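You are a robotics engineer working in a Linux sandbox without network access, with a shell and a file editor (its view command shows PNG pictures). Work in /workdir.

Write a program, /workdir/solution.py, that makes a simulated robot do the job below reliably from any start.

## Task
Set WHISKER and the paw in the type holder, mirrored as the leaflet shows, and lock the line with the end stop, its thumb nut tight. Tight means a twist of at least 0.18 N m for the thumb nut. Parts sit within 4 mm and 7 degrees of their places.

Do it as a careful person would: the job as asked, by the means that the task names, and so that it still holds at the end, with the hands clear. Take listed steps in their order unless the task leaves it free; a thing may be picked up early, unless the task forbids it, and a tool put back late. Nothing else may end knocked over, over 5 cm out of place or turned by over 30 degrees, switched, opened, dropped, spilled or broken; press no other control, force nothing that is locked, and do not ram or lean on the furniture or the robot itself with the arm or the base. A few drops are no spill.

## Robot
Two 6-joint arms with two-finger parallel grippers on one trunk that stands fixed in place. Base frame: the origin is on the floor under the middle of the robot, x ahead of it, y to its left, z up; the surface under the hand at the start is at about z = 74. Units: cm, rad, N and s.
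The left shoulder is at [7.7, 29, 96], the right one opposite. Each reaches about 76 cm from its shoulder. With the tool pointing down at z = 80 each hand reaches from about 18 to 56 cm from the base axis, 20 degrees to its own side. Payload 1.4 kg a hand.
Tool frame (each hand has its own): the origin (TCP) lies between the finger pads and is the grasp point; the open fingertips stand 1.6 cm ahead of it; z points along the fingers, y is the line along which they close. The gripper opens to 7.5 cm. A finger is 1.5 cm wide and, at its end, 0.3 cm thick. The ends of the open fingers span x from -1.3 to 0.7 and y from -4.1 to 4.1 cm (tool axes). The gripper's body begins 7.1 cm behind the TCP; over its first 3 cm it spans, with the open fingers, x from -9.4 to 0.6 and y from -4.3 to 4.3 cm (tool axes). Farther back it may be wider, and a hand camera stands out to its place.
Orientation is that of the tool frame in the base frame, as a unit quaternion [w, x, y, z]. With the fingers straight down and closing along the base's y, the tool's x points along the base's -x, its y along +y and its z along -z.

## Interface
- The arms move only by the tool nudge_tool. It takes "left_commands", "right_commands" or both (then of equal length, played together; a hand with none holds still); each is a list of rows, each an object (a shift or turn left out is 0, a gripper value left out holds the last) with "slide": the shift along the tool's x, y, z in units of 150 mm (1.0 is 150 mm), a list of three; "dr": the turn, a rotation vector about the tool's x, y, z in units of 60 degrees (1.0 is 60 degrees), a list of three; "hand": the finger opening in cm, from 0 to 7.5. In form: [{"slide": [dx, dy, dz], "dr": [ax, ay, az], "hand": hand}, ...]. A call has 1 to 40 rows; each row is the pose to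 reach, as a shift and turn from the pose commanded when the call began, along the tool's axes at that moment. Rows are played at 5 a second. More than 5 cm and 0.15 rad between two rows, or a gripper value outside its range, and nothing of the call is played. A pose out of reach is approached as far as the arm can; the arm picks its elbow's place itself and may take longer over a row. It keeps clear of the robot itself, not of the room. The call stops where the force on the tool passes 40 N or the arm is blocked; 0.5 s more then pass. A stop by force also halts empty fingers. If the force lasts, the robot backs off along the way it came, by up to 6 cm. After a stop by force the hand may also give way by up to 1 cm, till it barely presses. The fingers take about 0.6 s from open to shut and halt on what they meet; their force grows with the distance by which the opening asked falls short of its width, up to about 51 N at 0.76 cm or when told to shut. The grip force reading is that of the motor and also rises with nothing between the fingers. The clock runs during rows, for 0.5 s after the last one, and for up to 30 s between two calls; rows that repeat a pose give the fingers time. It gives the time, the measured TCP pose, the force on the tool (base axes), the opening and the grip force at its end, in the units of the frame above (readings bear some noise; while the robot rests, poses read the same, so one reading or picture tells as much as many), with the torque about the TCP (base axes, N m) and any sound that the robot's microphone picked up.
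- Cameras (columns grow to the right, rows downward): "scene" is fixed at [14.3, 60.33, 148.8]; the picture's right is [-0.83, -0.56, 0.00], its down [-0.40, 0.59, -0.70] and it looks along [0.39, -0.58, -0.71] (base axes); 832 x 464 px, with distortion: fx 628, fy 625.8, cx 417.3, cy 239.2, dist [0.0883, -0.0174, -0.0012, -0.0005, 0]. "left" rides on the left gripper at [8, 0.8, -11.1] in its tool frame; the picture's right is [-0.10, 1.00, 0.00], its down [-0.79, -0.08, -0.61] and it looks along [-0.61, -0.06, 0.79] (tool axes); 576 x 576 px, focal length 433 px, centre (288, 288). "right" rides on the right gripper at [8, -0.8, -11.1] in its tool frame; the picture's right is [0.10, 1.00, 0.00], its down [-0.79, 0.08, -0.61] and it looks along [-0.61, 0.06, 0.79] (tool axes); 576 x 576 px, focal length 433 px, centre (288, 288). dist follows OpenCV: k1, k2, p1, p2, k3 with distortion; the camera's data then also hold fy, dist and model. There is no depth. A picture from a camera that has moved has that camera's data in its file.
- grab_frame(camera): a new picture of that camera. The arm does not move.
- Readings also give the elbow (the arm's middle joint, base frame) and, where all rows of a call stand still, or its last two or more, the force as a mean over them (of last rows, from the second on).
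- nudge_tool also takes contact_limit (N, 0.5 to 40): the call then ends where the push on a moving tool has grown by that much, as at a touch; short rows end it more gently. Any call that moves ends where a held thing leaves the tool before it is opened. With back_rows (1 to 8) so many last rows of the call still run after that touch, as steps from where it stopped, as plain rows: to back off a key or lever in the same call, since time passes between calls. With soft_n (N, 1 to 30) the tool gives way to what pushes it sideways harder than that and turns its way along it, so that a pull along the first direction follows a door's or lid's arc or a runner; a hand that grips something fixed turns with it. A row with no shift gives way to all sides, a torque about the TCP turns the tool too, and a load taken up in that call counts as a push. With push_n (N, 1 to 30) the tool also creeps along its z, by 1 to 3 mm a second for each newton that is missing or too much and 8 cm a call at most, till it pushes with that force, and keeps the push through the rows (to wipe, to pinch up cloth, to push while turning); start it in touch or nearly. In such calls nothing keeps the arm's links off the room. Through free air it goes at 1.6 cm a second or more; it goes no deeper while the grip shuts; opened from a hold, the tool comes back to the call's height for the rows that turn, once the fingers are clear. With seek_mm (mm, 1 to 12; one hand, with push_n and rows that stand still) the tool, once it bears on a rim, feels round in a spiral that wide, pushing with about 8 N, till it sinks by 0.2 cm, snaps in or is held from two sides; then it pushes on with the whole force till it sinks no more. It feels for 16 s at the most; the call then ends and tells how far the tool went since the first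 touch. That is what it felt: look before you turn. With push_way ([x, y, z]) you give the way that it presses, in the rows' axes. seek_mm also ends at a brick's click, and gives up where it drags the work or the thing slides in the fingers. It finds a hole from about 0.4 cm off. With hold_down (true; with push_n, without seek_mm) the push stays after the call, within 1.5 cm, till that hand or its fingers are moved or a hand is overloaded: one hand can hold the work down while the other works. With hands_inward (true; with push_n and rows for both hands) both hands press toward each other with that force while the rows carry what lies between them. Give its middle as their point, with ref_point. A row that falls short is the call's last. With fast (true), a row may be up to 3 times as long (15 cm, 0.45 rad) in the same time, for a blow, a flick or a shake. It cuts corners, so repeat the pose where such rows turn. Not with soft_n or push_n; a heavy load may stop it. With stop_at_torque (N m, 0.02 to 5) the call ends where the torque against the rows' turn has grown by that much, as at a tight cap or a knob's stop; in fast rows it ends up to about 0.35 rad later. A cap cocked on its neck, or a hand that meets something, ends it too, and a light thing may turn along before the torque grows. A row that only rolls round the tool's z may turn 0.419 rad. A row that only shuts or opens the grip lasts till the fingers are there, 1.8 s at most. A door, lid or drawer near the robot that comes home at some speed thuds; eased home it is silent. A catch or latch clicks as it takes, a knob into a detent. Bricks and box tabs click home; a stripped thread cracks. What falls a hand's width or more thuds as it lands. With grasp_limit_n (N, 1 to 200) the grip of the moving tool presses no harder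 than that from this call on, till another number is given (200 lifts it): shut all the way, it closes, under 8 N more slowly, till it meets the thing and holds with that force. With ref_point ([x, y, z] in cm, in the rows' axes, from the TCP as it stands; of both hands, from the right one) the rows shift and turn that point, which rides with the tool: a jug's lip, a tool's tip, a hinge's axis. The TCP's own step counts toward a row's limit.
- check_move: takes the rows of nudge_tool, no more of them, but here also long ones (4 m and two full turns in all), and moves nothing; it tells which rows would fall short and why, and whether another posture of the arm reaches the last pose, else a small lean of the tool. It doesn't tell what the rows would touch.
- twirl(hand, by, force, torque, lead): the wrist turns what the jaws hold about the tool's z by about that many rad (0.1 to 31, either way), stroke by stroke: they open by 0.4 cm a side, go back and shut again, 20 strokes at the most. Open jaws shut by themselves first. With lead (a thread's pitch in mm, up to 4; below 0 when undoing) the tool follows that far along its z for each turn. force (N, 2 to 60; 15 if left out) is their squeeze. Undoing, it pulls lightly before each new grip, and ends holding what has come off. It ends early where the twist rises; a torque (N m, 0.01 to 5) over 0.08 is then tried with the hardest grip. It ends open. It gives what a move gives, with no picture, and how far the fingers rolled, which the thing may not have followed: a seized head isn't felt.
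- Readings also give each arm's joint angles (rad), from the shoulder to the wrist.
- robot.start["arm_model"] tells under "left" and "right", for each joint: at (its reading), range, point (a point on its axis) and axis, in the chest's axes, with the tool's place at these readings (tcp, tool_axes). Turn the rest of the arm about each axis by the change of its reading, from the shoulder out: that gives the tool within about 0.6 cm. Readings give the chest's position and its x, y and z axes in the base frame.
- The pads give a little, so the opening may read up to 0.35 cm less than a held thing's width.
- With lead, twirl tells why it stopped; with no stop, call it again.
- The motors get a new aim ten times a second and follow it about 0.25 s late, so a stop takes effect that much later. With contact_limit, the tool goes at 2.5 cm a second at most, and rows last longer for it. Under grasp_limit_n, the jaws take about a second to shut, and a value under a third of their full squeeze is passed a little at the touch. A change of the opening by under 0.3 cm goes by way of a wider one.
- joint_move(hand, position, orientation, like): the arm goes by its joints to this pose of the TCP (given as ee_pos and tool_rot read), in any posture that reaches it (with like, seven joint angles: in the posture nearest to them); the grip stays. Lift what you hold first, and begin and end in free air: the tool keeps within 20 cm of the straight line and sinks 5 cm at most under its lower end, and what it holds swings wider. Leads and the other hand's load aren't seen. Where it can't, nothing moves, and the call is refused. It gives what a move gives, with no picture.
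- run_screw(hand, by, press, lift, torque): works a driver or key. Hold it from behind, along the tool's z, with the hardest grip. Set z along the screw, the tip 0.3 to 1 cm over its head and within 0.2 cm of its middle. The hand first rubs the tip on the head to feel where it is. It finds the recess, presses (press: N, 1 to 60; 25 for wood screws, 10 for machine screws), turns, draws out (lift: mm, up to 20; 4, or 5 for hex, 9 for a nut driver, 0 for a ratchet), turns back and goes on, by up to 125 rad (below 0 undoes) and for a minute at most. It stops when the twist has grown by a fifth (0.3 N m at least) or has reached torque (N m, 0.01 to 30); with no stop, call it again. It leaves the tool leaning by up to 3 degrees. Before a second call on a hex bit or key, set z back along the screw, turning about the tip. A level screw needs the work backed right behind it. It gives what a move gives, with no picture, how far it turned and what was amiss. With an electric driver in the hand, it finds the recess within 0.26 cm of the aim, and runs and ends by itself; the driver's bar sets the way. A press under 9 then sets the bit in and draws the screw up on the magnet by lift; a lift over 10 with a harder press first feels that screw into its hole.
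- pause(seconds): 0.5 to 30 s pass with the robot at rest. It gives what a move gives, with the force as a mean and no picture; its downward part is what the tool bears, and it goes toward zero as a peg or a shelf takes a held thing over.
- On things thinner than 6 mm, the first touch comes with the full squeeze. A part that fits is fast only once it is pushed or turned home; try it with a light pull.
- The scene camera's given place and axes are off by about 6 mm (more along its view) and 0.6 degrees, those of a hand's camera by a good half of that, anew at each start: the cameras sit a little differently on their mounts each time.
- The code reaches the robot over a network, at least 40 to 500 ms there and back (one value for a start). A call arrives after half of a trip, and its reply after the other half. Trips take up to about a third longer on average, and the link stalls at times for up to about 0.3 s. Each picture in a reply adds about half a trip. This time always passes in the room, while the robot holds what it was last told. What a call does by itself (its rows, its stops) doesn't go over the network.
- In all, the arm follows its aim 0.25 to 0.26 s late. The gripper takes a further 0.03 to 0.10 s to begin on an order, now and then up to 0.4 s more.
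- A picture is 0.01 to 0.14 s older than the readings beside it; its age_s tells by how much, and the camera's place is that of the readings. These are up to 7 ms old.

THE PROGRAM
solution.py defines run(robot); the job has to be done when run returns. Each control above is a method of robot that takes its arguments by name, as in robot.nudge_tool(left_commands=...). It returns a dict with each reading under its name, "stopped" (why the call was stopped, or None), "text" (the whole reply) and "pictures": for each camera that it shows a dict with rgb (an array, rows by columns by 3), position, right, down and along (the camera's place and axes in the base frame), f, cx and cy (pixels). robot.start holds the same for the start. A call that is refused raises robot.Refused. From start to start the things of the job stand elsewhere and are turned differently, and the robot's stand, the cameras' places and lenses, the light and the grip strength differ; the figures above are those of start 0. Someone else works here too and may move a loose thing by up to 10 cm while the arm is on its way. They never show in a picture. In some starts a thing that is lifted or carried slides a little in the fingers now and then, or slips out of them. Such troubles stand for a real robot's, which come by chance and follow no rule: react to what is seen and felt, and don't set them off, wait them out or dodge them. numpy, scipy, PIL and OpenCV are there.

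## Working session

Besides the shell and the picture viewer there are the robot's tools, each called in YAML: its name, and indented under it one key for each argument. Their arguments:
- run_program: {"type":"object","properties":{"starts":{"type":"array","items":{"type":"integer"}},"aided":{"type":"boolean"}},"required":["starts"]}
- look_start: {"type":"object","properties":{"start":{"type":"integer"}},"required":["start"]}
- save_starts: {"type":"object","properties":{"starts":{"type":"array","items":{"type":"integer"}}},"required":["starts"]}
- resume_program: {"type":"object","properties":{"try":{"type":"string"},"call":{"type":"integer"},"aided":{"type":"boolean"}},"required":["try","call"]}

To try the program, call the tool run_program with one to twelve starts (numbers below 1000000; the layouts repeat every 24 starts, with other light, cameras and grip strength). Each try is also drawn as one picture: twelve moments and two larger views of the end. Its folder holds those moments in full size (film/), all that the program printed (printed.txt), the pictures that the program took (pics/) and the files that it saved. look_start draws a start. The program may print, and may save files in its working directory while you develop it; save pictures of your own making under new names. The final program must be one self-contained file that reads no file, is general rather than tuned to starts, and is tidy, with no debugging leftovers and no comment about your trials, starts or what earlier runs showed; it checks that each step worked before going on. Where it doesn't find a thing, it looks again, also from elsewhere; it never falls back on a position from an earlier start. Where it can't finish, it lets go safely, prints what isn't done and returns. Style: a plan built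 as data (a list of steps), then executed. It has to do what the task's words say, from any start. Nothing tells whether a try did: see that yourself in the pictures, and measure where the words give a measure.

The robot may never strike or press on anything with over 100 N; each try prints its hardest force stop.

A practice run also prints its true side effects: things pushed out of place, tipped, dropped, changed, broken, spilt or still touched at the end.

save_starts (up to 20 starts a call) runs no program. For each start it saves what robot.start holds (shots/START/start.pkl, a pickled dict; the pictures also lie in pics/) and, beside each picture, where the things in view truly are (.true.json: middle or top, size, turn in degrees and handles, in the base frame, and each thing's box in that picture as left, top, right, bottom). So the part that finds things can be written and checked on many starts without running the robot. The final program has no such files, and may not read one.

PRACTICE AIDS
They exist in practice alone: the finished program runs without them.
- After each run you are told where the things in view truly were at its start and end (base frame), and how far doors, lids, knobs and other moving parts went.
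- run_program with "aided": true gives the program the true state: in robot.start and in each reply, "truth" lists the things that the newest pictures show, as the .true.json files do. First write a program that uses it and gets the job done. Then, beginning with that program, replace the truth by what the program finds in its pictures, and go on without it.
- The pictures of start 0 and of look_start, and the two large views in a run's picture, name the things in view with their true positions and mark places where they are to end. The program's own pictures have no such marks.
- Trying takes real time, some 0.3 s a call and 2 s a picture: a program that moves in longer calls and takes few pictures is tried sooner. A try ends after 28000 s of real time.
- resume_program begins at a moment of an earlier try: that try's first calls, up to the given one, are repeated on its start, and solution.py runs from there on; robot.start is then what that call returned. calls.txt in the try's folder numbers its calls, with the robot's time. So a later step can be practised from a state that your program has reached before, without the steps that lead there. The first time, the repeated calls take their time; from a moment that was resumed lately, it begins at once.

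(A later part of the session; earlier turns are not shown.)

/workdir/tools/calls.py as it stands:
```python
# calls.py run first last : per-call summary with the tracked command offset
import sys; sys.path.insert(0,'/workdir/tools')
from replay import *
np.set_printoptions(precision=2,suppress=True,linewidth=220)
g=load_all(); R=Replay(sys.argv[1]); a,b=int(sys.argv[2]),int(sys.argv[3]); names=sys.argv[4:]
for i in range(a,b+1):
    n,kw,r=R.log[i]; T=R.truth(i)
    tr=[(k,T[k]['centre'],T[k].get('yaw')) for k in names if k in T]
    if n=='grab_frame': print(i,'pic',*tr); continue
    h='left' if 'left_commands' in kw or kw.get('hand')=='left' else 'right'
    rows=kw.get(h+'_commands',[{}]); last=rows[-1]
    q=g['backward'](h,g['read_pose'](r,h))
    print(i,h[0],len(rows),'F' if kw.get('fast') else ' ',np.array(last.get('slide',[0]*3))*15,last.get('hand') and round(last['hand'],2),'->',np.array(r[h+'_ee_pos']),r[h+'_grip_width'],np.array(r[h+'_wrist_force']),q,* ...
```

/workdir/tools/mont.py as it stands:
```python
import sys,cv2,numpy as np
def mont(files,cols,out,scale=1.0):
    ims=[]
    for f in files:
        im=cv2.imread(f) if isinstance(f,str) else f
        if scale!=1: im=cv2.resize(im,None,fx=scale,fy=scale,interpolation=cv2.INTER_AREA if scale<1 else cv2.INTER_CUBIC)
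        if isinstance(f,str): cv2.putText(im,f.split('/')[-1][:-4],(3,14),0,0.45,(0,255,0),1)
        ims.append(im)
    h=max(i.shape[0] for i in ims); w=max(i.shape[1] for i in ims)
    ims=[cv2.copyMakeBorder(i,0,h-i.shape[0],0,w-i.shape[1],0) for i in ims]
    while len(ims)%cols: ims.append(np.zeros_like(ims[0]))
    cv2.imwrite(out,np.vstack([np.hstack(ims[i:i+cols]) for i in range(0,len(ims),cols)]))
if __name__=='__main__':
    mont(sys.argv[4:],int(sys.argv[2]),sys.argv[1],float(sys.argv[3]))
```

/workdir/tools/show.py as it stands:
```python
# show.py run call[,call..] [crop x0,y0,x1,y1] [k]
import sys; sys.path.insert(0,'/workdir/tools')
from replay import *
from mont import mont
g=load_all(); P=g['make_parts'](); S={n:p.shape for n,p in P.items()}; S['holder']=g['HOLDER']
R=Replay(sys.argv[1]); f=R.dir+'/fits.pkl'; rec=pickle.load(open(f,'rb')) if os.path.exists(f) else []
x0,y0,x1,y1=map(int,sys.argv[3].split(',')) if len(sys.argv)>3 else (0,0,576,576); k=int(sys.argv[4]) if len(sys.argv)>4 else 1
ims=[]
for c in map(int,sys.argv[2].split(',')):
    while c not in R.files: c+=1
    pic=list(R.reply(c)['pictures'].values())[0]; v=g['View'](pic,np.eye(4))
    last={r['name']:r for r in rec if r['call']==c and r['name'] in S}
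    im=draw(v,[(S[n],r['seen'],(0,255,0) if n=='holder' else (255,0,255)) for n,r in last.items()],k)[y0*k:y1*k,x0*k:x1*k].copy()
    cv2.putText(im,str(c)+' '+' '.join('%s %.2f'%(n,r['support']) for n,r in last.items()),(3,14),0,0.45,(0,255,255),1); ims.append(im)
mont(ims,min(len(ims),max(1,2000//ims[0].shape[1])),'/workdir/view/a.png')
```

run_program:
  starts: [95,96,97,98,99,100,101,102,103,104,105,106]
  aided: false

```text
start 95: the program ran to its end; ended at 1063 s after 535 calls; force stops 0; side effects: none; picture: runs/046_start95/film.png
truly, at the start (base frame, cm): type holder middle [48.6, 4.1, 76.0], turned 102.0 degrees; brass w type middle [37.7, 16.2, 75.1], turned 54.0 degrees; brass h type middle [63.7, 11.2, 75.1], turned 80.0 degrees; brass i type middle [46.8, 21.4, 75.1], turned 149.0 degrees; brass s type middle [35.2, 27.1, 75.1], turned 5.0 degrees; brass k type middle [53.7, 27.6, 75.1], turned -86.0 degrees; brass e type middle [39.6, 10.6, 75.1], turned -160.0 degrees; brass r type middle [51.4, 21.7, 75.1], turned 78.0 degrees; brass paw type middle [60.5, 15.1, 75.1], turned -13.0 degrees; end stop middle [34.6, 6.9, 74.7], turned -84.0 degrees; thumb nut middle [45.8, 26.4, 74.8], turned -42.0 degrees; collar middle [35.3, -12.8, 74.8], turned 110.0 degrees; purse middle [43.1, -12.8, 74.9], turned -86.0 degrees; key case middle [50.4, -12.8, 74.9], turned -95.0 degrees; black leather ring middle [44.8, 49.0, 74.6], turned -90.0 degrees; order box right front ear middle [38.0, -27.7, 74.1], turned to -0.0 degrees (shut 90.0, open 0.0)
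truly, at the end (base frame, cm): type holder middle [42.4, 3.8, 76.0], turned 61.0 degrees; brass w type middle [45.9, 10.1, 76.3], turned 61.0 degrees; brass h type middle [44.9, 8.4, 76.3], turned 61.0 degrees; brass i type middle [44.2, 7.2, 76.3], turned 61.0 degrees; brass s type middle [43.6, 6.1, 76.3], turned -119.0 degrees; brass k type middle [42.9, 4.8, 76.3], turned 61.0 degrees; brass e type middle [42.2, 3.5, 76.3], turned 61.0 degrees; brass r type middle [41.5, 2.3, 76.3], turned 61.0 degrees; brass paw type middle [40.7, 0.8, 76.3], turned 61.0 degrees; end stop middle [39.1, -2.1, 75.9], turned 60.0 degrees; thumb nut middle [38.6, -2.9, 77.4], turned -35.0 degrees; order box right side middle [38.0, -38.9, 74.1], turned to 0.0 degrees (shut 90.0, open 0.0); order box right back ear middle [38.0, -50.0, 74.1], turned to 0.0 degrees (shut 90.0, open 0.0); order box right front ear middle [38.0, -27.7, 74.1], turned to -0.0 degrees (shut 90.0, open 0.0); black leather ring middle [44.8, 49.0, 74.6], turned -90.0 degrees; order box right lid wing middle [38.9, -61.2, 74.1], turned to 0.0 degrees (shut 90.0, open 0.0)
truly, parts that move: order box right front ear turns from 90 (shut) to 0 (open) degrees: -0 at the start, -0 to -0 on the way, -0 at the end; order box inner wall turns from 90 (shut) to 0 (open) degrees: -0 at the start, -0 to -0 on the way, -0 at the end; order box wall top turns from 90 (shut) to 0 (open) degrees: -0 at the start, -0 to -0 on the way, -0 at the end; order box right side turns from 90 (shut) to 0 (open) degrees: 0 at the start, 0 to 0 on the way, 0 at the end; order box right back ear turns from 90 (shut) to 0 (open) degrees: 0 at the start, 0 to 0 on the way, 0 at the end; order box right lid wing turns from 90 (shut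) to 0 (open) degrees: 0 at the start, 0 to 0 on the way, 0 at the end
done: the line is set and locked

start 96: the program ran to its end; ended at 1213 s after 552 calls; force stops 0; side effects: none; picture: runs/046_start96/film.png
truly, at the start (base frame, cm): type holder middle [52.4, 11.4, 76.0], turned -118.0 degrees; brass w type middle [38.2, 17.8, 75.1], turned 130.0 degrees; brass h type middle [58.1, -6.3, 75.1], turned -51.0 degrees; brass i type middle [42.0, 2.5, 75.1], turned 142.0 degrees; brass s type middle [55.1, -2.3, 75.1], turned -60.0 degrees; brass k type middle [43.8, 31.7, 75.1], turned 6.0 degrees; brass e type middle [34.2, -5.9, 75.1], turned -112.0 degrees; brass r type middle [39.7, 25.1, 75.1], turned -81.0 degrees; brass paw type middle [45.1, -4.0, 75.1], turned -176.0 degrees; end stop middle [33.7, 0.1, 74.7], turned -111.0 degrees; thumb nut middle [49.7, -8.7, 74.8], turned 34.0 degrees; collar middle [35.3, -22.8, 74.8], turned 110.0 degrees; purse middle [43.1, -22.8, 74.9], turned -86.0 degrees; key case middle [50.4, -22.8, 74.9], turned -95.0 degrees; order box right front ear middle [38.0, -37.7, 74.1], turned to -0.0 degrees (shut 90.0, open 0.0); order box inner wall middle [49.8, -31.9, 74.1], turned to -0.0 degrees (shut 90.0, open 0.0)
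truly, at the end (base frame, cm): type holder middle [48.6, 20.3, 76.0], turned -86.0 degrees; brass w type middle [49.1, 13.1, 76.3], turned -86.0 degrees; brass h type middle [49.0, 15.0, 76.3], turned -86.0 degrees; brass i type middle [48.9, 16.4, 76.3], turned -86.0 degrees; brass s type middle [48.8, 17.7, 76.3], turned -86.0 degrees; brass k type middle [48.7, 19.2, 76.3], turned -86.0 degrees; brass e type middle [48.5, 20.6, 76.3], turned -86.0 degrees; brass r type middle [48.4, 22.0, 76.3], turned -86.0 degrees; brass paw type middle [48.3, 23.8, 76.3], turned -86.0 degrees; end stop middle [48.0, 27.2, 75.9], turned -85.0 degrees; thumb nut middle [48.0, 27.9, 77.4], turned -88.0 degrees; order box right front ear middle [38.0, -37.7, 74.1], turned to -0.0 degrees (shut 90.0, open 0.0); order box right side middle [38.0, -48.9, 74.1], turned to 0.0 degrees (shut 90.0, open 0.0); collar middle [35.3, -22.8, 74.8], turned 110.0 degrees; black leather ring middle [44.8, 39.0, 74.6], turned -90.0 degrees; order box right back ear middle [38.0, -60.0, 74.1], turned to 0.0 degrees (shut 90.0, open 0.0)
truly, parts that move: order box right front ear turns from 90 (shut) to 0 (open) degrees: -0 at the start, -0 to -0 on the way, -0 at the end; order box inner wall turns from 90 (shut) to 0 (open) degrees: -0 at the start, -0 to -0 on the way, -0 at the end; order box right side turns from 90 (shut) to 0 (open) degrees: 0 at the start, 0 to 0 on the way, 0 at the end; order box right back ear turns from 90 (shut) to 0 (open) degrees: 0 at the start, 0 to 0 on the way, 0 at the end
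done: the line is set and locked

start 97: the program ran to its end; ended at 1262 s after 551 calls; force stops 0; side effects: none; picture: runs/046_start97/film.png
truly, at the start (base frame, cm): type holder middle [52.9, 16.1, 76.0], turned -91.0 degrees; brass w type middle [49.3, 2.9, 75.1], turned -19.0 degrees; brass h type middle [36.7, -7.5, 75.1], turned -163.0 degrees; brass i type middle [34.4, 36.1, 75.1], turned -55.0 degrees; brass s type middle [50.4, -0.9, 75.1], turned 117.0 degrees; brass k type middle [47.6, 30.0, 75.1], turned -16.0 degrees; brass e type middle [62.4, 8.8, 75.1], turned -170.0 degrees; brass r type middle [36.1, 17.9, 75.1], turned -171.0 degrees; brass paw type middle [32.0, 13.4, 75.1], turned -61.0 degrees; end stop middle [65.3, 15.3, 74.7], turned 39.0 degrees; thumb nut middle [31.9, -0.5, 74.8], turned -146.0 degrees; collar middle [35.3, -17.8, 74.8], turned 110.0 degrees; purse middle [43.1, -17.8, 74.9], turned -86.0 degrees; key case middle [50.4, -17.8, 74.9], turned -95.0 degrees; order box right front ear middle [38.0, -32.7, 74.1], turned to -0.0 degrees (shut 90.0, open 0.0); order box inner wall middle [49.8, -26.9, 74.1], turned to -0.0 degrees (shut 90.0, open 0.0)
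truly, at the end (base frame, cm): type holder middle [43.6, 21.8, 76.0], turned -65.0 degrees; brass w type middle [46.7, 15.2, 76.3], turned -65.0 degrees; brass h type middle [45.8, 17.0, 76.3], turned 115.0 degrees; brass i type middle [45.3, 18.3, 76.3], turned -65.0 degrees; brass s type middle [44.7, 19.4, 76.3], turned 115.0 degrees; brass k type middle [44.1, 20.8, 76.3], turned -65.0 degrees; brass e type middle [43.5, 22.1, 76.3], turned -66.0 degrees; brass r type middle [42.9, 23.4, 76.3], turned -67.0 degrees; brass paw type middle [42.1, 25.0, 76.3], turned -64.0 degrees; end stop middle [40.7, 28.0, 75.9], turned -65.0 degrees; thumb nut middle [40.4, 28.7, 77.4], turned -171.0 degrees; order box right side middle [38.0, -43.9, 74.1], turned to 0.0 degrees (shut 90.0, open 0.0); order box right front ear middle [38.0, -32.7, 74.1], turned to -0.0 degrees (shut 90.0, open 0.0); black leather ring middle [44.8, 44.0, 74.6], turned -90.0 degrees; order box right back ear middle [38.0, -55.0, 74.1], turned to 0.0 degrees (shut 90.0, open 0.0); red leather ring middle [44.8, 50.5, 74.6], turned -90.0 degrees
truly, parts that move: order box right front ear turns from 90 (shut) to 0 (open) degrees: -0 at the start, -0 to -0 on the way, -0 at the end; order box inner wall turns from 90 (shut) to 0 (open) degrees: -0 at the start, -0 to -0 on the way, -0 at the end; order box right side turns from 90 (shut) to 0 (open) degrees: 0 at the start, 0 to 0 on the way, 0 at the end; order box right back ear turns from 90 (shut) to 0 (open) degrees: 0 at the start, 0 to 0 on the way, 0 at the end
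82 the H isn't in the hand as it should be; done: the line is set and locked

start 98: the program ran to its end; ended at 1396 s after 560 calls; force stops 0; side effects: none; picture: runs/046_start98/film.png
truly, at the start (base frame, cm): type holder middle [53.7, -9.7, 76.0], turned -85.0 degrees; brass w type middle [46.6, 20.0, 75.1], turned -87.0 degrees; brass h type middle [37.2, -14.1, 75.1], turned -49.0 degrees; brass i type middle [36.5, 10.4, 75.1], turned -90.0 degrees; brass s type middle [33.2, -12.9, 75.1], turned 63.0 degrees; brass k type middle [27.2, 5.8, 75.1], turned 42.0 degrees; brass e type middle [40.1, 21.7, 75.1], turned 37.0 degrees; brass r type middle [57.7, 21.8, 75.1], turned 176.0 degrees; brass paw type middle [38.1, 2.8, 75.1], turned 113.0 degrees; end stop middle [30.2, 25.1, 74.7], turned -92.0 degrees; thumb nut middle [36.1, -5.6, 74.8], turned 128.0 degrees; collar middle [30.3, -27.8, 74.8], turned 110.0 degrees; purse middle [38.1, -27.8, 74.9], turned -86.0 degrees; key case middle [45.4, -27.8, 74.9], turned -95.0 degrees; black leather ring middle [39.8, 34.0, 74.6], turned -90.0 degrees; steel pommel middle [47.3, 33.5, 74.6], turned -90.0 degrees
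truly, at the end (base frame, cm): type holder middle [45.3, -7.5, 76.0], turned -42.0 degrees; brass w type middle [50.7, -12.3, 76.3], turned -42.0 degrees; brass h type middle [49.2, -11.1, 76.3], turned -42.0 degrees; brass i type middle [48.1, -10.1, 76.3], turned -42.0 degrees; brass s type middle [47.2, -9.2, 76.3], turned 138.0 degrees; brass k type middle [46.1, -8.3, 76.3], turned -42.0 degrees; brass e type middle [45.1, -7.3, 76.3], turned -42.0 degrees; brass r type middle [44.0, -6.3, 76.3], turned -43.0 degrees; brass paw type middle [42.7, -5.1, 76.3], turned -42.0 degrees; end stop middle [40.4, -3.0, 75.9], turned -43.0 degrees; thumb nut middle [39.7, -2.3, 77.4], turned 118.0 degrees; order box right front ear middle [33.0, -42.7, 74.1], turned to -0.0 degrees (shut 90.0, open 0.0); collar middle [30.3, -27.8, 74.8], turned 110.0 degrees; order box right side middle [33.0, -53.9, 74.1], turned to 0.0 degrees (shut 90.0, open 0.0); purse middle [38.1, -27.8, 74.9], turned -86.0 degrees; red leather ring middle [39.8, 40.5, 74.6], turned -90.0 degrees
truly, parts that move: order box right front ear turns from 90 (shut) to 0 (open) degrees: -0 at the start, -0 to -0 on the way, -0 at the end; order box right side turns from 90 (shut) to 0 (open) degrees: 0 at the start, 0 to 0 on the way, 0 at the end; order box wall top turns from 90 (shut) to 0 (open) degrees: -0 at the start, -0 to -0 on the way, -0 at the end; order box inner wall turns from 90 (shut) to 0 (open) degrees: -0 at the start, -0 to -0 on the way, -0 at the end
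done: the line is set and locked

start 99: the program ran to its end; ended at 1275 s after 546 calls; force stops 0; side effects: none; picture: runs/046_start99/film.png
truly, at the start (base frame, cm): type holder middle [42.6, 3.1, 76.0], turned -136.0 degrees; brass w type middle [36.1, 18.4, 75.1], turned -100.0 degrees; brass h type middle [32.2, 21.6, 75.1], turned -84.0 degrees; brass i type middle [54.4, 2.5, 75.1], turned -155.0 degrees; brass s type middle [50.9, -12.8, 75.1], turned -14.0 degrees; brass k type middle [47.7, 20.6, 75.1], turned 51.0 degrees; brass e type middle [30.4, -4.2, 75.1], turned -119.0 degrees; brass r type middle [36.2, -18.1, 75.1], turned 11.0 degrees; brass paw type middle [26.9, 1.2, 75.1], turned 78.0 degrees; end stop middle [44.4, -19.6, 74.7], turned -47.0 degrees; thumb nut middle [36.7, -11.2, 74.8], turned 30.0 degrees; collar middle [30.3, -27.8, 74.8], turned 110.0 degrees; purse middle [38.1, -27.8, 74.9], turned -86.0 degrees; key case middle [45.4, -27.8, 74.9], turned -95.0 degrees; black leather ring middle [39.8, 34.0, 74.6], turned -90.0 degrees; tape measure middle [52.4, -28.0, 74.8], turned -120.0 degrees
truly, at the end (base frame, cm): type holder middle [39.5, 5.6, 76.0], turned -111.0 degrees; brass w type middle [37.0, -1.2, 76.3], turned -110.0 degrees; brass h type middle [37.7, 0.7, 76.3], turned -110.0 degrees; brass i type middle [38.2, 2.0, 76.3], turned -110.0 degrees; brass s type middle [38.6, 3.2, 76.3], turned 70.0 degrees; brass k type middle [39.1, 4.6, 76.3], turned -110.0 degrees; brass e type middle [39.7, 5.9, 76.3], turned -110.0 degrees; brass r type middle [40.2, 7.2, 76.3], turned -110.0 degrees; brass paw type middle [40.8, 8.8, 76.3], turned -110.0 degrees; end stop middle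 [41.9, 11.9, 75.9], turned -110.0 degrees; thumb nut middle [42.2, 12.8, 77.4], turned -81.0 degrees; order box right front ear middle [33.0, -42.7, 74.1], turned to -0.0 degrees (shut 90.0, open 0.0); collar middle [30.3, -27.8, 74.8], turned 110.0 degrees; red leather ring middle [39.8, 40.5, 74.6], turned -90.0 degrees; black leather ring middle [39.8, 34.0, 74.6], turned -90.0 degrees; order box right side middle [33.0, -53.9, 74.1], turned to 0.0 degrees (shut 90.0, open 0.0)
truly, parts that move: order box wall top turns from 90 (shut) to 0 (open) degrees: -0 at the start, -0 to -0 on the way, -0 at the end; order box front wall turns from 90 (shut) to 0 (open) degrees: -0 at the start, -0 to -0 on the way, -0 at the end; order box inner wall turns from 90 (shut) to 0 (open) degrees: -0 at the start, -0 to -0 on the way, -0 at the end; order box right front ear turns from 90 (shut) to 0 (open) degrees: -0 at the start, -0 to -0 on the way, -0 at the end; order box right side turns from 90 (shut) to 0 (open) degrees: 0 at the start, 0 to 0 on the way, 0 at the end
58 the W isn't in the hand as it should be; 192 the K isn't in the hand as it should be; done: the line is set and locked

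start 100: the program ran to its end; ended at 1148 s after 522 calls; force stops 0; side effects: none; picture: runs/046_start100/film.png
truly, at the start (base frame, cm): type holder middle [40.6, 14.8, 76.0], turned -111.0 degrees; brass w type middle [28.4, 35.9, 75.1], turned 47.0 degrees; brass h type middle [52.3, 14.2, 75.1], turned 179.0 degrees; brass i type middle [28.8, 28.0, 75.1], turned 22.0 degrees; brass s type middle [47.8, -6.7, 75.1], turned 67.0 degrees; brass k type middle [52.9, 32.2, 75.1], turned 89.0 degrees; brass e type middle [44.9, -1.9, 75.1], turned 121.0 degrees; brass r type middle [44.0, 30.2, 75.1], turned 138.0 degrees; brass paw type middle [31.2, 6.1, 75.1], turned -109.0 degrees; end stop middle [52.2, 19.1, 74.7], turned -122.0 degrees; thumb nut middle [38.6, -1.7, 74.8], turned -64.0 degrees; black leather ring middle [32.3, 55.5, 74.6], turned -90.0 degrees; beige leather ring middle [33.8, 62.0, 74.6], turned -90.0 degrees; red leather ring middle [39.8, 55.5, 74.6], turned -90.0 degrees; black leather ring middle [39.8, 49.0, 74.6], turned -90.0 degrees; collar middle [30.3, -12.8, 74.8], turned 110.0 degrees
truly, at the end (base frame, cm): type holder middle [39.9, 15.5, 76.0], turned -106.0 degrees; brass w type middle [38.0, 8.6, 76.3], turned -106.0 degrees; brass h type middle [38.5, 10.5, 76.3], turned 75.0 degrees; brass i type middle [38.9, 11.9, 76.3], turned 75.0 degrees; brass s type middle [39.2, 13.1, 76.3], turned -105.0 degrees; brass k type middle [39.6, 14.5, 76.3], turned -105.0 degrees; brass e type middle [40.0, 15.9, 76.3], turned -105.0 degrees; brass r type middle [40.4, 17.3, 76.3], turned -105.0 degrees; brass paw type middle [40.9, 19.1, 76.3], turned -106.0 degrees; end stop middle [41.8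, 22.2, 75.9], turned -106.0 degrees; thumb nut middle [42.0, 22.9, 77.4], turned -80.0 degrees; order box right side middle [33.0, -38.9, 74.1], turned to 0.0 degrees (shut 90.0, open 0.0); order box right back ear middle [33.0, -50.0, 74.1], turned to 0.0 degrees (shut 90.0, open 0.0); order box right front ear middle [33.0, -27.7, 74.1], turned to -0.0 degrees (shut 90.0, open 0.0); black leather ring middle [39.8, 49.0, 74.6], turned -90.0 degrees; red leather ring middle [39.8, 55.5, 74.6], turned -90.0 degrees
truly, parts that move: order box inner wall turns from 90 (shut) to 0 (open) degrees: -0 at the start, -0 to -0 on the way, -0 at the end; order box right side turns from 90 (shut) to 0 (open) degrees: 0 at the start, 0 to 0 on the way, 0 at the end; order box right front ear turns from 90 (shut) to 0 (open) degrees: -0 at the start, -0 to -0 on the way, -0 at the end; order box front wall turns from 90 (shut) to 0 (open) degrees: -0 at the start, -0 to -0 on the way, -0 at the end; order box wall top turns from 90 (shut) to 0 (open) degrees: -0 at the start, -0 to -0 on the way, -0 at the end; order box right back ear turns from 90 (shut) to 0 (open) degrees: 0 at the start, 0 to 0 on the way, 0 at the end
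392 the thumb nut doesn't go in; done: the line is set and locked

start 101: the program ran to its end; ended at 1239 s after 566 calls; force stops 0; side effects: none; picture: runs/046_start101/film.png
truly, at the start (base frame, cm): type holder middle [46.4, 32.0, 76.0], turned 178.0 degrees; brass w type middle [40.6, 16.3, 75.1], turned -35.0 degrees; brass h type middle [44.7, 2.7, 75.1], turned -6.0 degrees; brass i type middle [40.8, 47.5, 75.1], turned -80.0 degrees; brass s type middle [44.3, 21.7, 75.1], turned 141.0 degrees; brass k type middle [32.0, 12.0, 75.1], turned 107.0 degrees; brass e type middle [62.4, 6.0, 75.1], turned 11.0 degrees; brass r type middle [32.1, 34.2, 75.1], turned -84.0 degrees; brass paw type middle [62.6, 22.6, 75.1], turned -117.0 degrees; end stop middle [35.7, 41.4, 74.7], turned 22.0 degrees; thumb nut middle [58.9, 11.4, 74.8], turned 120.0 degrees; collar middle [35.3, -12.8, 74.8], turned 110.0 degrees; purse middle [43.1, -12.8, 74.9], turned -86.0 degrees; black leather ring middle [44.8, 49.0, 74.6], turned -90.0 degrees; black leather ring middle [37.3, 55.5, 74.6], turned -90.0 degrees; steel pommel middle [52.3, 48.5, 74.6], turned -90.0 degrees
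truly, at the end (base frame, cm): type holder middle [42.2, 34.3, 76.0], turned -170.0 degrees; brass w type middle [35.1, 33.0, 76.3], turned -170.0 degrees; brass h type middle [37.1, 33.4, 76.3], turned 10.0 degrees; brass i type middle [38.5, 33.6, 76.3], turned -170.0 degrees; brass s type middle [39.7, 33.8, 76.3], turned -170.0 degrees; brass k type middle [41.2, 34.1, 76.3], turned -170.0 degrees; brass e type middle [42.6, 34.3, 76.3], turned -170.0 degrees; brass r type middle [44.0, 34.6, 76.3], turned -170.0 degrees; brass paw type middle [45.7, 34.8, 76.3], turned -170.0 degrees; end stop middle [48.9, 35.4, 75.9], turned -170.0 degrees; thumb nut middle [49.8, 35.6, 77.4], turned 131.0 degrees; order box right side middle [38.0, -38.9, 74.1], turned to 0.0 degrees (shut 90.0, open 0.0); order box right back ear middle [38.0, -50.0, 74.1], turned to 0.0 degrees (shut 90.0, open 0.0); order box right front ear middle [38.0, -27.7, 74.1], turned to -0.0 degrees (shut 90.0, open 0.0); black leather ring middle [37.3, 55.5, 74.6], turned -90.0 degrees; black leather ring middle [44.8, 49.0, 74.6], turned -90.0 degrees
truly, parts that move: order box right front ear turns from 90 (shut) to 0 (open) degrees: -0 at the start, -0 to -0 on the way, -0 at the end; order box inner wall turns from 90 (shut) to 0 (open) degrees: -0 at the start, -0 to -0 on the way, -0 at the end; order box wall top turns from 90 (shut) to 0 (open) degrees: -0 at the start, -0 to -0 on the way, -0 at the end; order box front wall turns from 90 (shut) to 0 (open) degrees: -0 at the start, -0 to -0 on the way, -0 at the end; order box right side turns from 90 (shut) to 0 (open) degrees: 0 at the start, 0 to 0 on the way, 0 at the end; order box right back ear turns from 90 (shut) to 0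 (open) degrees: 0 at the start, 0 to 0 on the way, 0 at the end; order box left front ear turns from 90 (shut) to 0 (open) degrees: -0 at the start, -0 to -0 on the way, -0 at the end
117 the H isn't where it was; done: the line is set and locked

start 102: the program ran to its end; ended at 1326 s after 570 calls; force stops 0; side effects: none; picture: runs/046_start102/film.png
truly, at the start (base frame, cm): type holder middle [58.2, 19.7, 76.0], turned -84.0 degrees; brass w type middle [50.8, 27.3, 75.1], turned -107.0 degrees; brass h type middle [59.4, 0.9, 75.1], turned 129.0 degrees; brass i type middle [41.7, 19.7, 75.1], turned 3.0 degrees; brass s type middle [42.1, 6.6, 75.1], turned -46.0 degrees; brass k type middle [44.2, 26.0, 75.1], turned -16.0 degrees; brass e type middle [54.4, 36.1, 75.1], turned -94.0 degrees; brass r type middle [46.2, 21.4, 75.1], turned -149.0 degrees; brass paw type middle [65.2, 4.3, 75.1], turned 65.0 degrees; end stop middle [61.5, 35.0, 74.7], turned 176.0 degrees; thumb nut middle [47.2, 15.5, 74.8], turned 40.0 degrees; collar middle [40.3, -12.8, 74.8], turned 110.0 degrees; black leather ring middle [49.8, 49.0, 74.6], turned -90.0 degrees; purse middle [48.1, -12.8, 74.9], turned -86.0 degrees; steel pommel middle [57.3, 48.5, 74.6], turned -90.0 degrees; red leather ring middle [49.8, 55.5, 74.6], turned -90.0 degrees
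truly, at the end (base frame, cm): type holder middle [48.7, 31.6, 76.0], turned -68.0 degrees; brass w type middle [51.5, 24.9, 76.3], turned -68.0 degrees; brass h type middle [50.7, 26.7, 76.3], turned 112.0 degrees; brass i type middle [50.2, 28.0, 76.3], turned 112.0 degrees; brass s type middle [49.7, 29.2, 76.3], turned 112.0 degrees; brass k type middle [49.2, 30.6, 76.3], turned -68.0 degrees; brass e type middle [48.6, 31.9, 76.3], turned -68.0 degrees; brass r type middle [48.0, 33.2, 76.3], turned -68.0 degrees; brass paw type middle [47.4, 34.8, 76.3], turned -68.0 degrees; end stop middle [46.2, 37.8, 75.9], turned -68.0 degrees; thumb nut middle [45.8, 38.7, 77.4], turned 67.0 degrees; order box right side middle [43.0, -38.9, 74.1], turned to 0.0 degrees (shut 90.0, open 0.0); order box right back ear middle [43.0, -50.0, 74.1], turned to 0.0 degrees (shut 90.0, open 0.0); order box right front ear middle [43.0, -27.7, 74.1], turned to -0.0 degrees (shut 90.0, open 0.0); black leather ring middle [49.8, 49.0, 74.6], turned -90.0 degrees; order box right lid wing middle [43.9, -61.2, 74.1], turned to 0.0 degrees (shut 90.0, open 0.0)
truly, parts that move: order box right front ear turns from 90 (shut) to 0 (open) degrees: -0 at the start, -0 to -0 on the way, -0 at the end; order box inner wall turns from 90 (shut) to 0 (open) degrees: -0 at the start, -0 to -0 on the way, -0 at the end; order box right side turns from 90 (shut) to 0 (open) degrees: 0 at the start, 0 to 0 on the way, 0 at the end; order box right back ear turns from 90 (shut) to 0 (open) degrees: 0 at the start, 0 to 0 on the way, 0 at the end; order box right lid wing turns from 90 (shut) to 0 (open) degrees: 0 at the start, 0 to 0 on the way, 0 at the end
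412 the holder isn't where it was; done: the line is set and locked

start 103: the program ran to its end; ended at 1436 s after 657 calls; force stops 0; side effects: none; picture: runs/046_start103/film.png
truly, at the start (base frame, cm): type holder middle [55.6, 23.7, 76.0], turned 1.0 degrees; brass w type middle [40.8, 32.9, 75.1], turned -166.0 degrees; brass h type middle [57.6, 15.2, 75.1], turned -68.0 degrees; brass i type middle [66.0, 5.5, 75.1], turned -89.0 degrees; brass s type middle [49.0, 5.7, 75.1], turned 178.0 degrees; brass k type middle [39.0, 45.1, 75.1], turned -111.0 degrees; brass e type middle [54.0, 15.9, 75.1], turned -91.0 degrees; brass r type middle [32.3, 42.5, 75.1], turned -168.0 degrees; end stop middle [48.0, 13.0, 74.7], turned -43.0 degrees; thumb nut middle [58.2, 31.3, 74.8], turned 157.0 degrees; order box right side middle [38.0, -43.9, 74.1], turned to 0.0 degrees (shut 90.0, open 0.0); order box right front ear middle [38.0, -32.7, 74.1], turned to -0.0 degrees (shut 90.0, open 0.0); order box right back ear middle [38.0, -55.0, 74.1], turned to 0.0 degrees (shut 90.0, open 0.0); black leather ring middle [44.8, 44.0, 74.6], turned -90.0 degrees; order box middle [49.8, -43.9, 74.1], turned 180.0 degrees; order box front wall middle [49.8, -32.7, 74.1], turned to -0.0 degrees (shut 90.0, open 0.0)
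truly, at the end (base frame, cm): type holder middle [41.7, 23.3, 76.0], turned 13.0 degrees; brass w type middle [48.6, 24.8, 76.3], turned 13.0 degrees; brass h type middle [46.7, 24.4, 76.3], turned 13.0 degrees; brass i type middle [45.4, 24.1, 76.3], turned 13.0 degrees; brass s type middle [44.1, 23.8, 76.3], turned -167.0 degrees; brass k type middle [42.7, 23.5, 76.3], turned 13.0 degrees; brass e type middle [41.3, 23.1, 76.3], turned 13.0 degrees; brass r type middle [39.9, 22.8, 76.3], turned 13.0 degrees; brass paw type middle [38.1, 22.5, 76.3], turned 12.0 degrees; end stop middle [34.9, 21.8, 75.9], turned 13.0 degrees; thumb nut middle [34.2, 21.6, 77.4], turned 109.0 degrees; order box right side middle [38.0, -43.9, 74.1], turned to 0.0 degrees (shut 90.0, open 0.0); order box right front ear middle [38.0, -32.7, 74.1], turned to -0.0 degrees (shut 90.0, open 0.0); black leather ring middle [37.3, 50.5, 74.6], turned -90.0 degrees; order box right back ear middle [38.0, -55.0, 74.1], turned to 0.0 degrees (shut 90.0, open 0.0); black leather ring middle [44.8, 44.0, 74.6], turned -90.0 degrees
truly, parts that move: order box right side turns from 90 (shut) to 0 (open) degrees: 0 at the start, 0 to 0 on the way, 0 at the end; order box right front ear turns from 90 (shut) to 0 (open) degrees: -0 at the start, -0 to -0 on the way, -0 at the end; order box right back ear turns from 90 (shut) to 0 (open) degrees: 0 at the start, 0 to 0 on the way, 0 at the end; order box front wall turns from 90 (shut) to 0 (open) degrees: -0 at the start, -0 to -0 on the way, -0 at the end; order box inner wall turns from 90 (shut) to 0 (open) degrees: -0 at the start, -0 to -0 on the way, -0 at the end
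139 the left arm fell short of a pose; 291 the hand doesn't come to rest at the K; 504 the end stop isn't on the stud; done: the line is set and locked

start 104: the program ran to its end; ended at 1345 s after 686 calls; force stops 0; side effects: none; picture: runs/046_start104/film.png
truly, at the start (base frame, cm): type holder middle [53.8, 8.5, 76.0], turned 97.0 degrees; brass w type middle [44.6, 11.0, 75.1], turned -151.0 degrees; brass h type middle [64.4, -6.3, 75.1], turned 103.0 degrees; brass i type middle [52.3, 30.1, 75.1], turned 140.0 degrees; brass s type middle [37.3, 11.9, 75.1], turned 71.0 degrees; brass k type middle [32.3, 8.2, 75.1], turned -114.0 degrees; brass e type middle [59.3, 24.6, 75.1], turned 101.0 degrees; brass r type middle [38.7, 16.0, 75.1], turned 92.0 degrees; brass paw type middle [44.9, 1.3, 75.1], turned -74.0 degrees; end stop middle [40.0, 34.8, 74.7], turned -32.0 degrees; thumb nut middle [65.2, 5.8, 74.8], turned -90.0 degrees; collar middle [35.3, -17.8, 74.8], turned 110.0 degrees; purse middle [43.1, -17.8, 74.9], turned -86.0 degrees; key case middle [50.4, -17.8, 74.9], turned -95.0 degrees; order box right front ear middle [38.0, -32.7, 74.1], turned to -0.0 degrees (shut 90.0, open 0.0); order box inner wall middle [49.8, -26.9, 74.1], turned to -0.0 degrees (shut 90.0, open 0.0)
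truly, at the end (base frame, cm): type holder middle [47.3, 15.2, 76.0], turned 55.0 degrees; brass w type middle [51.4, 21.1, 76.3], turned 55.0 degrees; brass h type middle [50.3, 19.5, 76.3], turned 55.0 degrees; brass i type middle [49.5, 18.3, 76.3], turned 55.0 degrees; brass s type middle [48.7, 17.3, 76.3], turned 55.0 degrees; brass k type middle [47.9, 16.1, 76.3], turned 55.0 degrees; brass e type middle [47.0, 14.9, 76.3], turned 55.0 degrees; brass r type middle [46.3, 13.8, 76.3], turned 55.0 degrees; brass paw type middle [45.2, 12.4, 76.3], turned 54.0 degrees; end stop middle [43.3, 9.5, 75.9], turned 55.0 degrees; thumb nut middle [42.8, 9.0, 77.4], turned -146.0 degrees; order box right side middle [38.0, -43.9, 74.1], turned to 0.0 degrees (shut 90.0, open 0.0); order box right front ear middle [38.0, -32.7, 74.1], turned to -0.0 degrees (shut 90.0, open 0.0); order box right back ear middle [38.0, -55.0, 74.1], turned to 0.0 degrees (shut 90.0, open 0.0); black leather ring middle [44.8, 44.0, 74.6], turned -90.0 degrees; collar middle [35.3, -17.8, 74.8], turned 110.0 degrees
truly, parts that move: order box right front ear turns from 90 (shut) to 0 (open) degrees: -0 at the start, -0 to -0 on the way, -0 at the end; order box inner wall turns from 90 (shut) to 0 (open) degrees: -0 at the start, -0 to -0 on the way, -0 at the end; order box right side turns from 90 (shut) to 0 (open) degrees: 0 at the start, 0 to 0 on the way, 0 at the end; order box right back ear turns from 90 (shut) to 0 (open) degrees: 0 at the start, 0 to 0 on the way, 0 at the end; order box wall top turns from 90 (shut) to 0 (open) degrees: -0 at the start, -0 to -0 on the way, -0 at the end; order box front wall turns from 90 (shut) to 0 (open) degrees: -0 at the start, -0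 to -0 on the way, -0 at the end
150 the left arm was stopped on its way; 401 the left arm was stopped on its way; 443 the R faces another way; done: the line is set and locked

start 105: the program ran to its end; ended at 1420 s after 687 calls; force stops 1, the hardest at 40 N; side effects: none; picture: runs/046_start105/film.png
truly, at the start (base frame, cm): type holder middle [66.0, 21.7, 76.0], turned 62.0 degrees; brass w type middle [50.9, 16.5, 75.1], turned -4.0 degrees; brass h type middle [50.9, 28.4, 75.1], turned 101.0 degrees; brass i type middle [41.5, 14.2, 75.1], turned 97.0 degrees; brass s type middle [48.9, 3.4, 75.1], turned -150.0 degrees; brass k type middle [46.3, 35.6, 75.1], turned -23.0 degrees; brass e type middle [49.8, 20.8, 75.1], turned 149.0 degrees; brass r type middle [45.3, 27.1, 75.1], turned -85.0 degrees; brass paw type middle [63.7, 0.6, 75.1], turned -148.0 degrees; end stop middle [50.1, -5.0, 74.7], turned 77.0 degrees; thumb nut middle [55.3, 1.0, 74.8], turned 73.0 degrees; order box right side middle [48.0, -43.9, 74.1], turned to 0.0 degrees (shut 90.0, open 0.0); order box right front ear middle [48.0, -32.7, 74.1], turned to -0.0 degrees (shut 90.0, open 0.0); order box right back ear middle [48.0, -55.0, 74.1], turned to 0.0 degrees (shut 90.0, open 0.0); collar middle [45.3, -17.8, 74.8], turned 110.0 degrees; order box middle [59.8, -43.9, 74.1], turned 180.0 degrees
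truly, at the end (base frame, cm): type holder middle [49.6, 12.6, 76.0], turned 8.0 degrees; brass w type middle [56.6, 13.6, 76.3], turned 8.0 degrees; brass h type middle [54.7, 13.4, 76.3], turned 8.0 degrees; brass i type middle [53.3, 13.2, 76.3], turned -172.0 degrees; brass s type middle [52.1, 13.0, 76.3], turned -172.0 degrees; brass k type middle [50.6, 12.8, 76.3], turned 8.0 degrees; brass e type middle [49.2, 12.6, 76.3], turned 8.0 degrees; brass r type middle [47.8, 12.4, 76.3], turned 8.0 degrees; brass paw type middle [46.0, 12.1, 76.3], turned 8.0 degrees; end stop middle [42.7, 11.6, 75.9], turned 8.0 degrees; thumb nut middle [42.0, 11.5, 77.4], turned 87.0 degrees; order box right side middle [48.0, -43.9, 74.1], turned to 0.0 degrees (shut 90.0, open 0.0); black leather ring middle [47.3, 50.5, 74.6], turned -90.0 degrees; order box right front ear middle [48.0, -32.7, 74.1], turned to -0.0 degrees (shut 90.0, open 0.0); order box right back ear middle [48.0, -55.0, 74.1], turned to 0.0 degrees (shut 90.0, open 0.0); black leather ring middle [54.8, 44.0, 74.6], turned -90.0 degrees
truly, parts that move: order box right side turns from 90 (shut) to 0 (open) degrees: 0 at the start, 0 to 0 on the way, 0 at the end; order box right front ear turns from 90 (shut) to 0 (open) degrees: -0 at the start, -0 to -0 on the way, -0 at the end; order box right back ear turns from 90 (shut) to 0 (open) degrees: 0 at the start, 0 to 0 on the way, 0 at the end; order box inner wall turns from 90 (shut) to 0 (open) degrees: -0 at the start, -0 to -0 on the way, -0 at the end; order box wall top turns from 90 (shut) to 0 (open) degrees: -0 at the start, -0 to -0 on the way, -0 at the end
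200 the I doesn't show where it was let go; 230 the right arm was stopped; 437 the holder's stud slipped from the fingers; done: the line is set and locked

start 106: the program ran to its end; ended at 1106 s after 490 calls; force stops 0; side effects: none; picture: runs/046_start106/film.png
truly, at the start (base frame, cm): type holder middle [47.9, 16.5, 76.0], turned 101.0 degrees; brass w type middle [38.3, -4.3, 75.1], turned 11.0 degrees; brass h type middle [31.1, 19.7, 75.1], turned 146.0 degrees; brass i type middle [41.9, 33.5, 75.1], turned 77.0 degrees; brass s type middle [28.8, -5.0, 75.1], turned 110.0 degrees; brass k type middle [40.0, 10.1, 75.1], turned -43.0 degrees; brass e type middle [58.3, 4.3, 75.1], turned 137.0 degrees; brass r type middle [60.2, 9.5, 75.1], turned -95.0 degrees; brass paw type middle [37.1, 31.4, 75.1], turned 38.0 degrees; end stop middle [49.7, -2.6, 74.7], turned 65.0 degrees; thumb nut middle [57.7, 17.4, 74.8], turned -86.0 degrees; order box right side middle [33.0, -43.9, 74.1], turned to 0.0 degrees (shut 90.0, open 0.0); order box right front ear middle [33.0, -32.7, 74.1], turned to -0.0 degrees (shut 90.0, open 0.0); order box middle [44.8, -43.9, 74.1], turned 180.0 degrees; order box front wall middle [44.8, -32.7, 74.1], turned to -0.0 degrees (shut 90.0, open 0.0); order box right back ear middle [33.0, -55.0, 74.1], turned to 0.0 degrees (shut 90.0, open 0.0)
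truly, at the end (base frame, cm): type holder middle [46.2, 19.7, 76.0], turned 88.0 degrees; brass w type middle [46.5, 26.9, 76.3], turned 88.0 degrees; brass h type middle [46.4, 24.9, 76.3], turned 88.0 degrees; brass i type middle [46.3, 23.5, 76.3], turned -92.0 degrees; brass s type middle [46.3, 22.3, 76.3], turned 88.0 degrees; brass k type middle [46.2, 20.8, 76.3], turned 88.0 degrees; brass e type middle [46.2, 19.3, 76.3], turned 88.0 degrees; brass r type middle [46.1, 17.9, 76.3], turned 88.0 degrees; brass paw type middle [46.0, 16.2, 76.3], turned 88.0 degrees; end stop middle [45.9, 12.8, 75.9], turned 88.0 degrees; thumb nut middle [45.9, 12.0, 77.4], turned 128.0 degrees; order box right side middle [33.0, -43.9, 74.1], turned to 0.0 degrees (shut 90.0, open 0.0); black leather ring middle [32.3, 50.5, 74.6], turned -90.0 degrees; order box right front ear middle [33.0, -32.7, 74.1], turned to -0.0 degrees (shut 90.0, open 0.0); black leather ring middle [39.8, 44.0, 74.6], turned -90.0 degrees; order box right back ear middle [33.0, -55.0, 74.1], turned to 0.0 degrees (shut 90.0, open 0.0)
truly, parts that move: order box right side turns from 90 (shut) to 0 (open) degrees: 0 at the start, 0 to 0 on the way, 0 at the end; order box right front ear turns from 90 (shut) to 0 (open) degrees: -0 at the start, -0 to -0 on the way, -0 at the end; order box front wall turns from 90 (shut) to 0 (open) degrees: -0 at the start, -0 to -0 on the way, -0 at the end; order box right back ear turns from 90 (shut) to 0 (open) degrees: 0 at the start, 0 to 0 on the way, 0 at the end; order box inner wall turns from 90 (shut) to 0 (open) degrees: -0 at the start, -0 to -0 on the way, -0 at the end
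done: the line is set and locked
```

```bash
cd /workdir; for r in $(seq 95 106); do echo -n "$r: "; grep twist runs/046_start$r/out.txt | tail -2 | awk '{printf "%s ", $2}'; echo; done; echo; grep -n -B14 -A22 "I doesn't show where" runs/046_start105/out.txt | cut -c1-200
```

```text
95: 0.24 0.37 
96: 0.26 0.36 
97: 0.24 0.35 
98: 0.30 0.41 
99: 0.31 0.43 
100: 0.31 0.40 
101: 0.31 0.40 
102: 0.27 0.37 
103: 0.29 0.41 
104: 0.28 0.41 
105: 0.28 0.38 
106: 0.28 0.39 

72-route I 3.8 n 0 left tilt 0 skew 0 q -180 [41.52 13.74] True
73-  near I 0.87 1.00 [ 0.69 -0.14  0.13] -2.9 z 74.13
74-  near I 0.95 1.00 [0.04 0.02 0.06] 0.1 z 74.19
75-  down [-0.02  0.03  0.03] q2 1.65
76-   hold 0.94 0.53 [-0.05  0.02  0.05] 1.0
77-   hold 0.94 0.53 [-0.01  0.02 -0.01] 0.2 | holder 0.69 5.6 [0. 0. 0.] | at [ 0.73 -0.33  5.71] [-1.4 -0.8  2.3] 
78-   hold 0.93 0.53 [-0.01  0.01 -0.01] 0.2 | holder 0.64 5.2 [ 0.18 -0.13  0.19] | at [-1.13  0.26  2.43] [ 1.2  1.5 -0.4] 
79-   hold 0.95 0.53 [-0.01  0.01 -0.01] 0.2 | holder 0.66 5.9 [-0.08  0.01 -0.04] | at [-1.06  0.71  2.25] [ 0.8  0.1 -0. ] 
80-   hold 0.94 0.53 [-0.    0.01 -0.01] 0.2 | holder 0.61 5.5 [ 0.   -0.02  0.05] | at [-1.    0.17  2.78] [ 0.8 -0.  -0. ] 
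81-   hold 0.93 0.53 [-0.01 -0.01 -0.01] 0.1 | holder 0.64 5.3 [ 0.07  0.03 -0.  ] | at [-1.18  0.1   1.53] [ 0.3  0.1 -0.2] 
82-   hold 0.96 0.53 [ 0.01  0.01 -0.03] 0.8 | holder 0.67 4.7 [0.13 0.01 0.02] | at [-1.08 -0.02  0.49] [-0.3 -0.2 -0.1] 
83-   hold 0.90 0.41 [-0.07  0.01 -0.06] 0.7 | holder 0.63 5.3 [-0.1  -0.03  0.01] | at [-0.82 -0.07  0.01] [-0.1 -0.3  0.1] 
84-   hold 0.90 0.41 [-0.05  0.   -0.05] 0.5 | holder 0.62 5.3 [ 0.18  0.01 -0.04] | at [-0.15 -0.03  0.25] [ 0.1  1.1 -0.5] 
85-  SET I 0.30 0.67 [-0.03  0.   -0.02] [0.83 0.15 0.75] 
86:set the I type: the I doesn't show where it was let go
87-SETBACK
88-@200 set the I type t=373
89-@206 fetch I t=381
90-  on holder I 0.32 [ 7.18 -1.17  1.19  0.03 -0.02  1.51]
91-   fallen [('0.41', 180), ('0.40', 90), ('0.39', 90), ('0.39', 180), ('0.36', 90)]
92-   fallen [('0.44', 99), ('0.43', 180), ('0.43', 180), ('0.42', 180), ('0.41', 180)]
93-  study I [50.35  5.5  74.  ] 3.2 3 0.44 2.78 lean 99 [51.27  6.22 77.12]
94-   fallen [('0.39', 90), ('0.39', 90), ('0.38', 90), ('0.38', 90), ('0.35', 180)]
95-   fallen [('0.43', 90), ('0.42', 180), ('0.42', 90), ('0.42', 180), ('0.42', 180)]
96-  study I [50.35  5.5  74.  ] 4.2 3 0.43 3.00 lean 90 [51.79  6.54 78.5 ]
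97-   fallen [('0.62', 90), ('0.60', 90), ('0.55', 90), ('0.54', 90), ('0.42', 90)]
98-   fallen [('0.72', 90), ('0.67', 90), ('0.65', 90), ('0.63', 90), ('0.63', 90)]
99-  study I [50.35  5.5  74.  ] 2.2 3 0.72 2.30 lean 90 [50.47  4.9  76.03]
100-righting I 11.2 n 26 right lean 90 -> 0 tilt 49 skew 0 [51.15  5.82] [44.12  9.09]
101-  near I 0.95 1.00 [ 0.17  0.1  -0.43] -0.3 z 75.86
102-  near I 0.96 0.96 [ 0.01  0.18 -0.07] -0.5 z 75.85
103-  down [0.26 0.05 0.61] q2 1.65
104-  down [0.43 0.31 0.6 ] q2 1.64
105-   !! 230 stopped in row 7 (right hand): the force on the tool passed its limit at 40 N (the readings are from after the stop); the commanded pose is now the measured one ["right joints allow a tu
106-set the I type: the right arm was stopped
107-SETBACK
108-@230 set the I type t=478
```

```bash
cd /workdir; grep -h '!!' runs/046_start*/out.txt | cut -c1-150; grep -n -B7 -A5 "stud slipped" runs/046_start105/out.txt | cut -c1-200
```

```text
   !! 116 None ["left hand out of reach, approached as far as the arm can: row 1 (row 1: the arm can't take that pose from this posture; short by 0.0 
   !! 134 None ["left hand out of reach, approached as far as the arm can: row 1 (row 1: the arm can't take that pose from this posture; short by 0.0 
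   !! 139 None ['left hand out of reach, approached as far as the arm can: row 11 (row 11: the arm is stretched; short by 1.2 cm and 0.035 rad)', "lef
   !! 214 None ["left hand out of reach, approached as far as the arm can: row 1 (row 1: the arm can't take that pose from this posture; short by 0.0 
   !! 150 stopped in row 16 (left hand): the held thing left the tool; the commanded pose is now the measured one ["left joints allow a turn about the
   !! 401 stopped in row 6 (left hand): the held thing left the tool; the commanded pose is now the measured one ["left joints allow a turn about the 
   !! 230 stopped in row 7 (right hand): the force on the tool passed its limit at 40 N (the readings are from after the stop); the commanded pose is 
   !! 437 stopped in row 27 (left hand): the held thing left the tool; the commanded pose is now the measured one ["left joints allow a turn about the
   !! 81 stopped in row 2 (left hand): the held thing left the tool; the commanded pose is now the measured one ["left joints allow a turn about the t
   !! 83 stopped in row 1 (left hand): the held thing left the tool; the commanded pose is now the measured one ["left joints allow a turn about the t
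   !! 59 stopped in row 1 (left hand): the held thing left the tool; the commanded pose is now the measured one ["left joints allow a turn about the t
   !! 193 stopped in row 1 (left hand): the held thing left the tool; the commanded pose is now the measured one ["left joints allow a turn about the 
201-   hold 0.97 0.44 [-0.01  0.02 -0.03] 0.4 | holder 0.59 4.7 [ 0.14 -0.03 -0.03] | at [-0.11 -0.03  0.17] [-0.1  1.3 -0.3] 
202-  SET E 0.77 0.66 [-0.05  0.02 -0.04] [ 1.07 -0.15  0.41] 
203-@430 set the R type t=848
204-@430 fetch R t=848
205-course strain 3.6 -> 0.4 cost 5.5 [44.7 -3.j 46.6 +4.j 42.5+18.j] yaw 53 -5 span 51 []
206-  tow tilt 15 opening 0.53 [ 0.27 -0.05  0.19]
207-   !! 437 stopped in row 27 (left hand): the held thing left the tool; the commanded pose is now the measured one ["left joints allow a turn about the tool's z of: [2.094, -1.92]", 'stops so far: 
208:set the R type: the holder's stud slipped from the fingers
209-SETBACK
210-@437 set the R type t=868
211-@444 fetch R t=874
212-route R 2.0 n 0 left tilt 15 skew 0 q 0 [44.58 27.68] True
213-  near R 0.91 1.00 [0.39 0.66 0.27] 0.2 z 74.27
```

```bash
cd /workdir; sed -n 108,135p runs/046_start105/out.txt | cut -c1-200; python3 tools/calls.py 046_start105 190 200 | cut -c1-190; python3 tools/show.py 046_start105 193,195,200,204 130,130,450,450 2
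```

```text
@230 set the I type t=478
@238 fetch I t=492
righting I 22.9 n 229 right lean 90 -> 0 tilt 49 skew 0 [51.67  6.06] [55.43 -1.21]
  near I 0.95 1.00 [-0.01 -0.18 -0.02] -0.3 z 75.86
  near I 0.96 0.97 [-0.03 -0.03  0.08] -0.6 z 75.89
  down [0.29 0.03 0.58] q2 1.66
  down [0.21 0.   0.58] q2 1.66
  down [0.26 0.24 0.56] q2 1.66
  down [-0.05  0.14  0.47] q2 1.67
  down [0.22 0.28 0.48] q2 1.66
  down [ 0.05 -0.01  0.57] q2 1.67
  down [-0.08  0.01  0.5 ] q2 1.67
  down [0.11 0.33 0.52] q2 1.65
  down [0.28 0.49 0.48] q2 1.65
   hold 0.94 0.79 [ 0.15 -0.01 -0.04] 1.2
  put 0.6 [0.36 0.03 0.52]
  near I 0.72 1.00 [-0.01  0.06 -0.29] -1.1 z 74.18
@271 fetch I t=574
route I 15.3 n 94 right tilt 30 skew 0 q -90 [55.97 -1.13] [43.41 13.03]
  near I 0.80 1.00 [0.15 0.38 0.26] 0.7 z 74.26
  near I 0.89 1.00 [ 0.12 -0.03 -0.02] 0.6 z 74.25
  down [-0.16  0.01 -0.01] q2 0.95
   hold 0.90 0.59 [-0.03  0.03  0.04] 1.5
  put 0.6 [0.28 0.39 0.53]
  near I 0.91 1.00 [ 0.11 -0.03 -0.13] -0.4 z 74.64
@293 fetch I t=613
route I 5.3 n 0 left tilt 0 skew 0 q -180 [43.8  13.47] True
  near I 0.82 1.00 [-0.09  0.14 -0.08] -1.0 z 73.92
190 l 14 F [ 0.14 -0.    1.51] None -> [50.85  5.76 78.33] 1.74 [-5.   2.1 -0.3] [ 0.57  1.13  0.87  1.13  1.54 -1.55] 
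191 pic
192 l 11 F [0.17 0.   0.34] None -> [51.03  5.85 77.85] 1.74 [-0.4  0.5 -0.5] [ 0.57  1.15  0.86  1.13  1.54 -1.55] 
193 pic
194 l 15 F [ 1.77  0.18 -0.18] None -> [51.53  6.61 78.09] 1.74 [-11.5   4.9  -0.2] [ 0.54  1.15  0.83  1.15  1.51 -1.58] 
195 pic
196 l 1   [0. 0. 0.] 2.74 -> [51.63  6.71 78.16] 2.74 [-9.8  4.6  0.2] [ 0.54  1.15  0.83  1.15  1.52 -1.58] 
197 l 2   [-0.67 -0.01 -0.37] None -> [51.63  6.58 78.25] 2.74 [-6.1  3.9 -0.9] [ 0.54  1.15  0.83  1.15  1.52 -1.58] 
198 l 11 F [-0.2   0.07 -1.88] None -> [51.68  6.66 79.99] 2.74 [-8.   4.1 -0.6] [ 0.54  1.13  0.79  1.21  1.52 -1.58] 
199 l 2   [-0.09  0.01 -3.45] 7.5 -> [51.86  6.51 83.36] 7.49 [-5.   2.7 -1.9] [ 0.54  1.13  0.66  1.34  1.52 -1.58] 
200 pic
```

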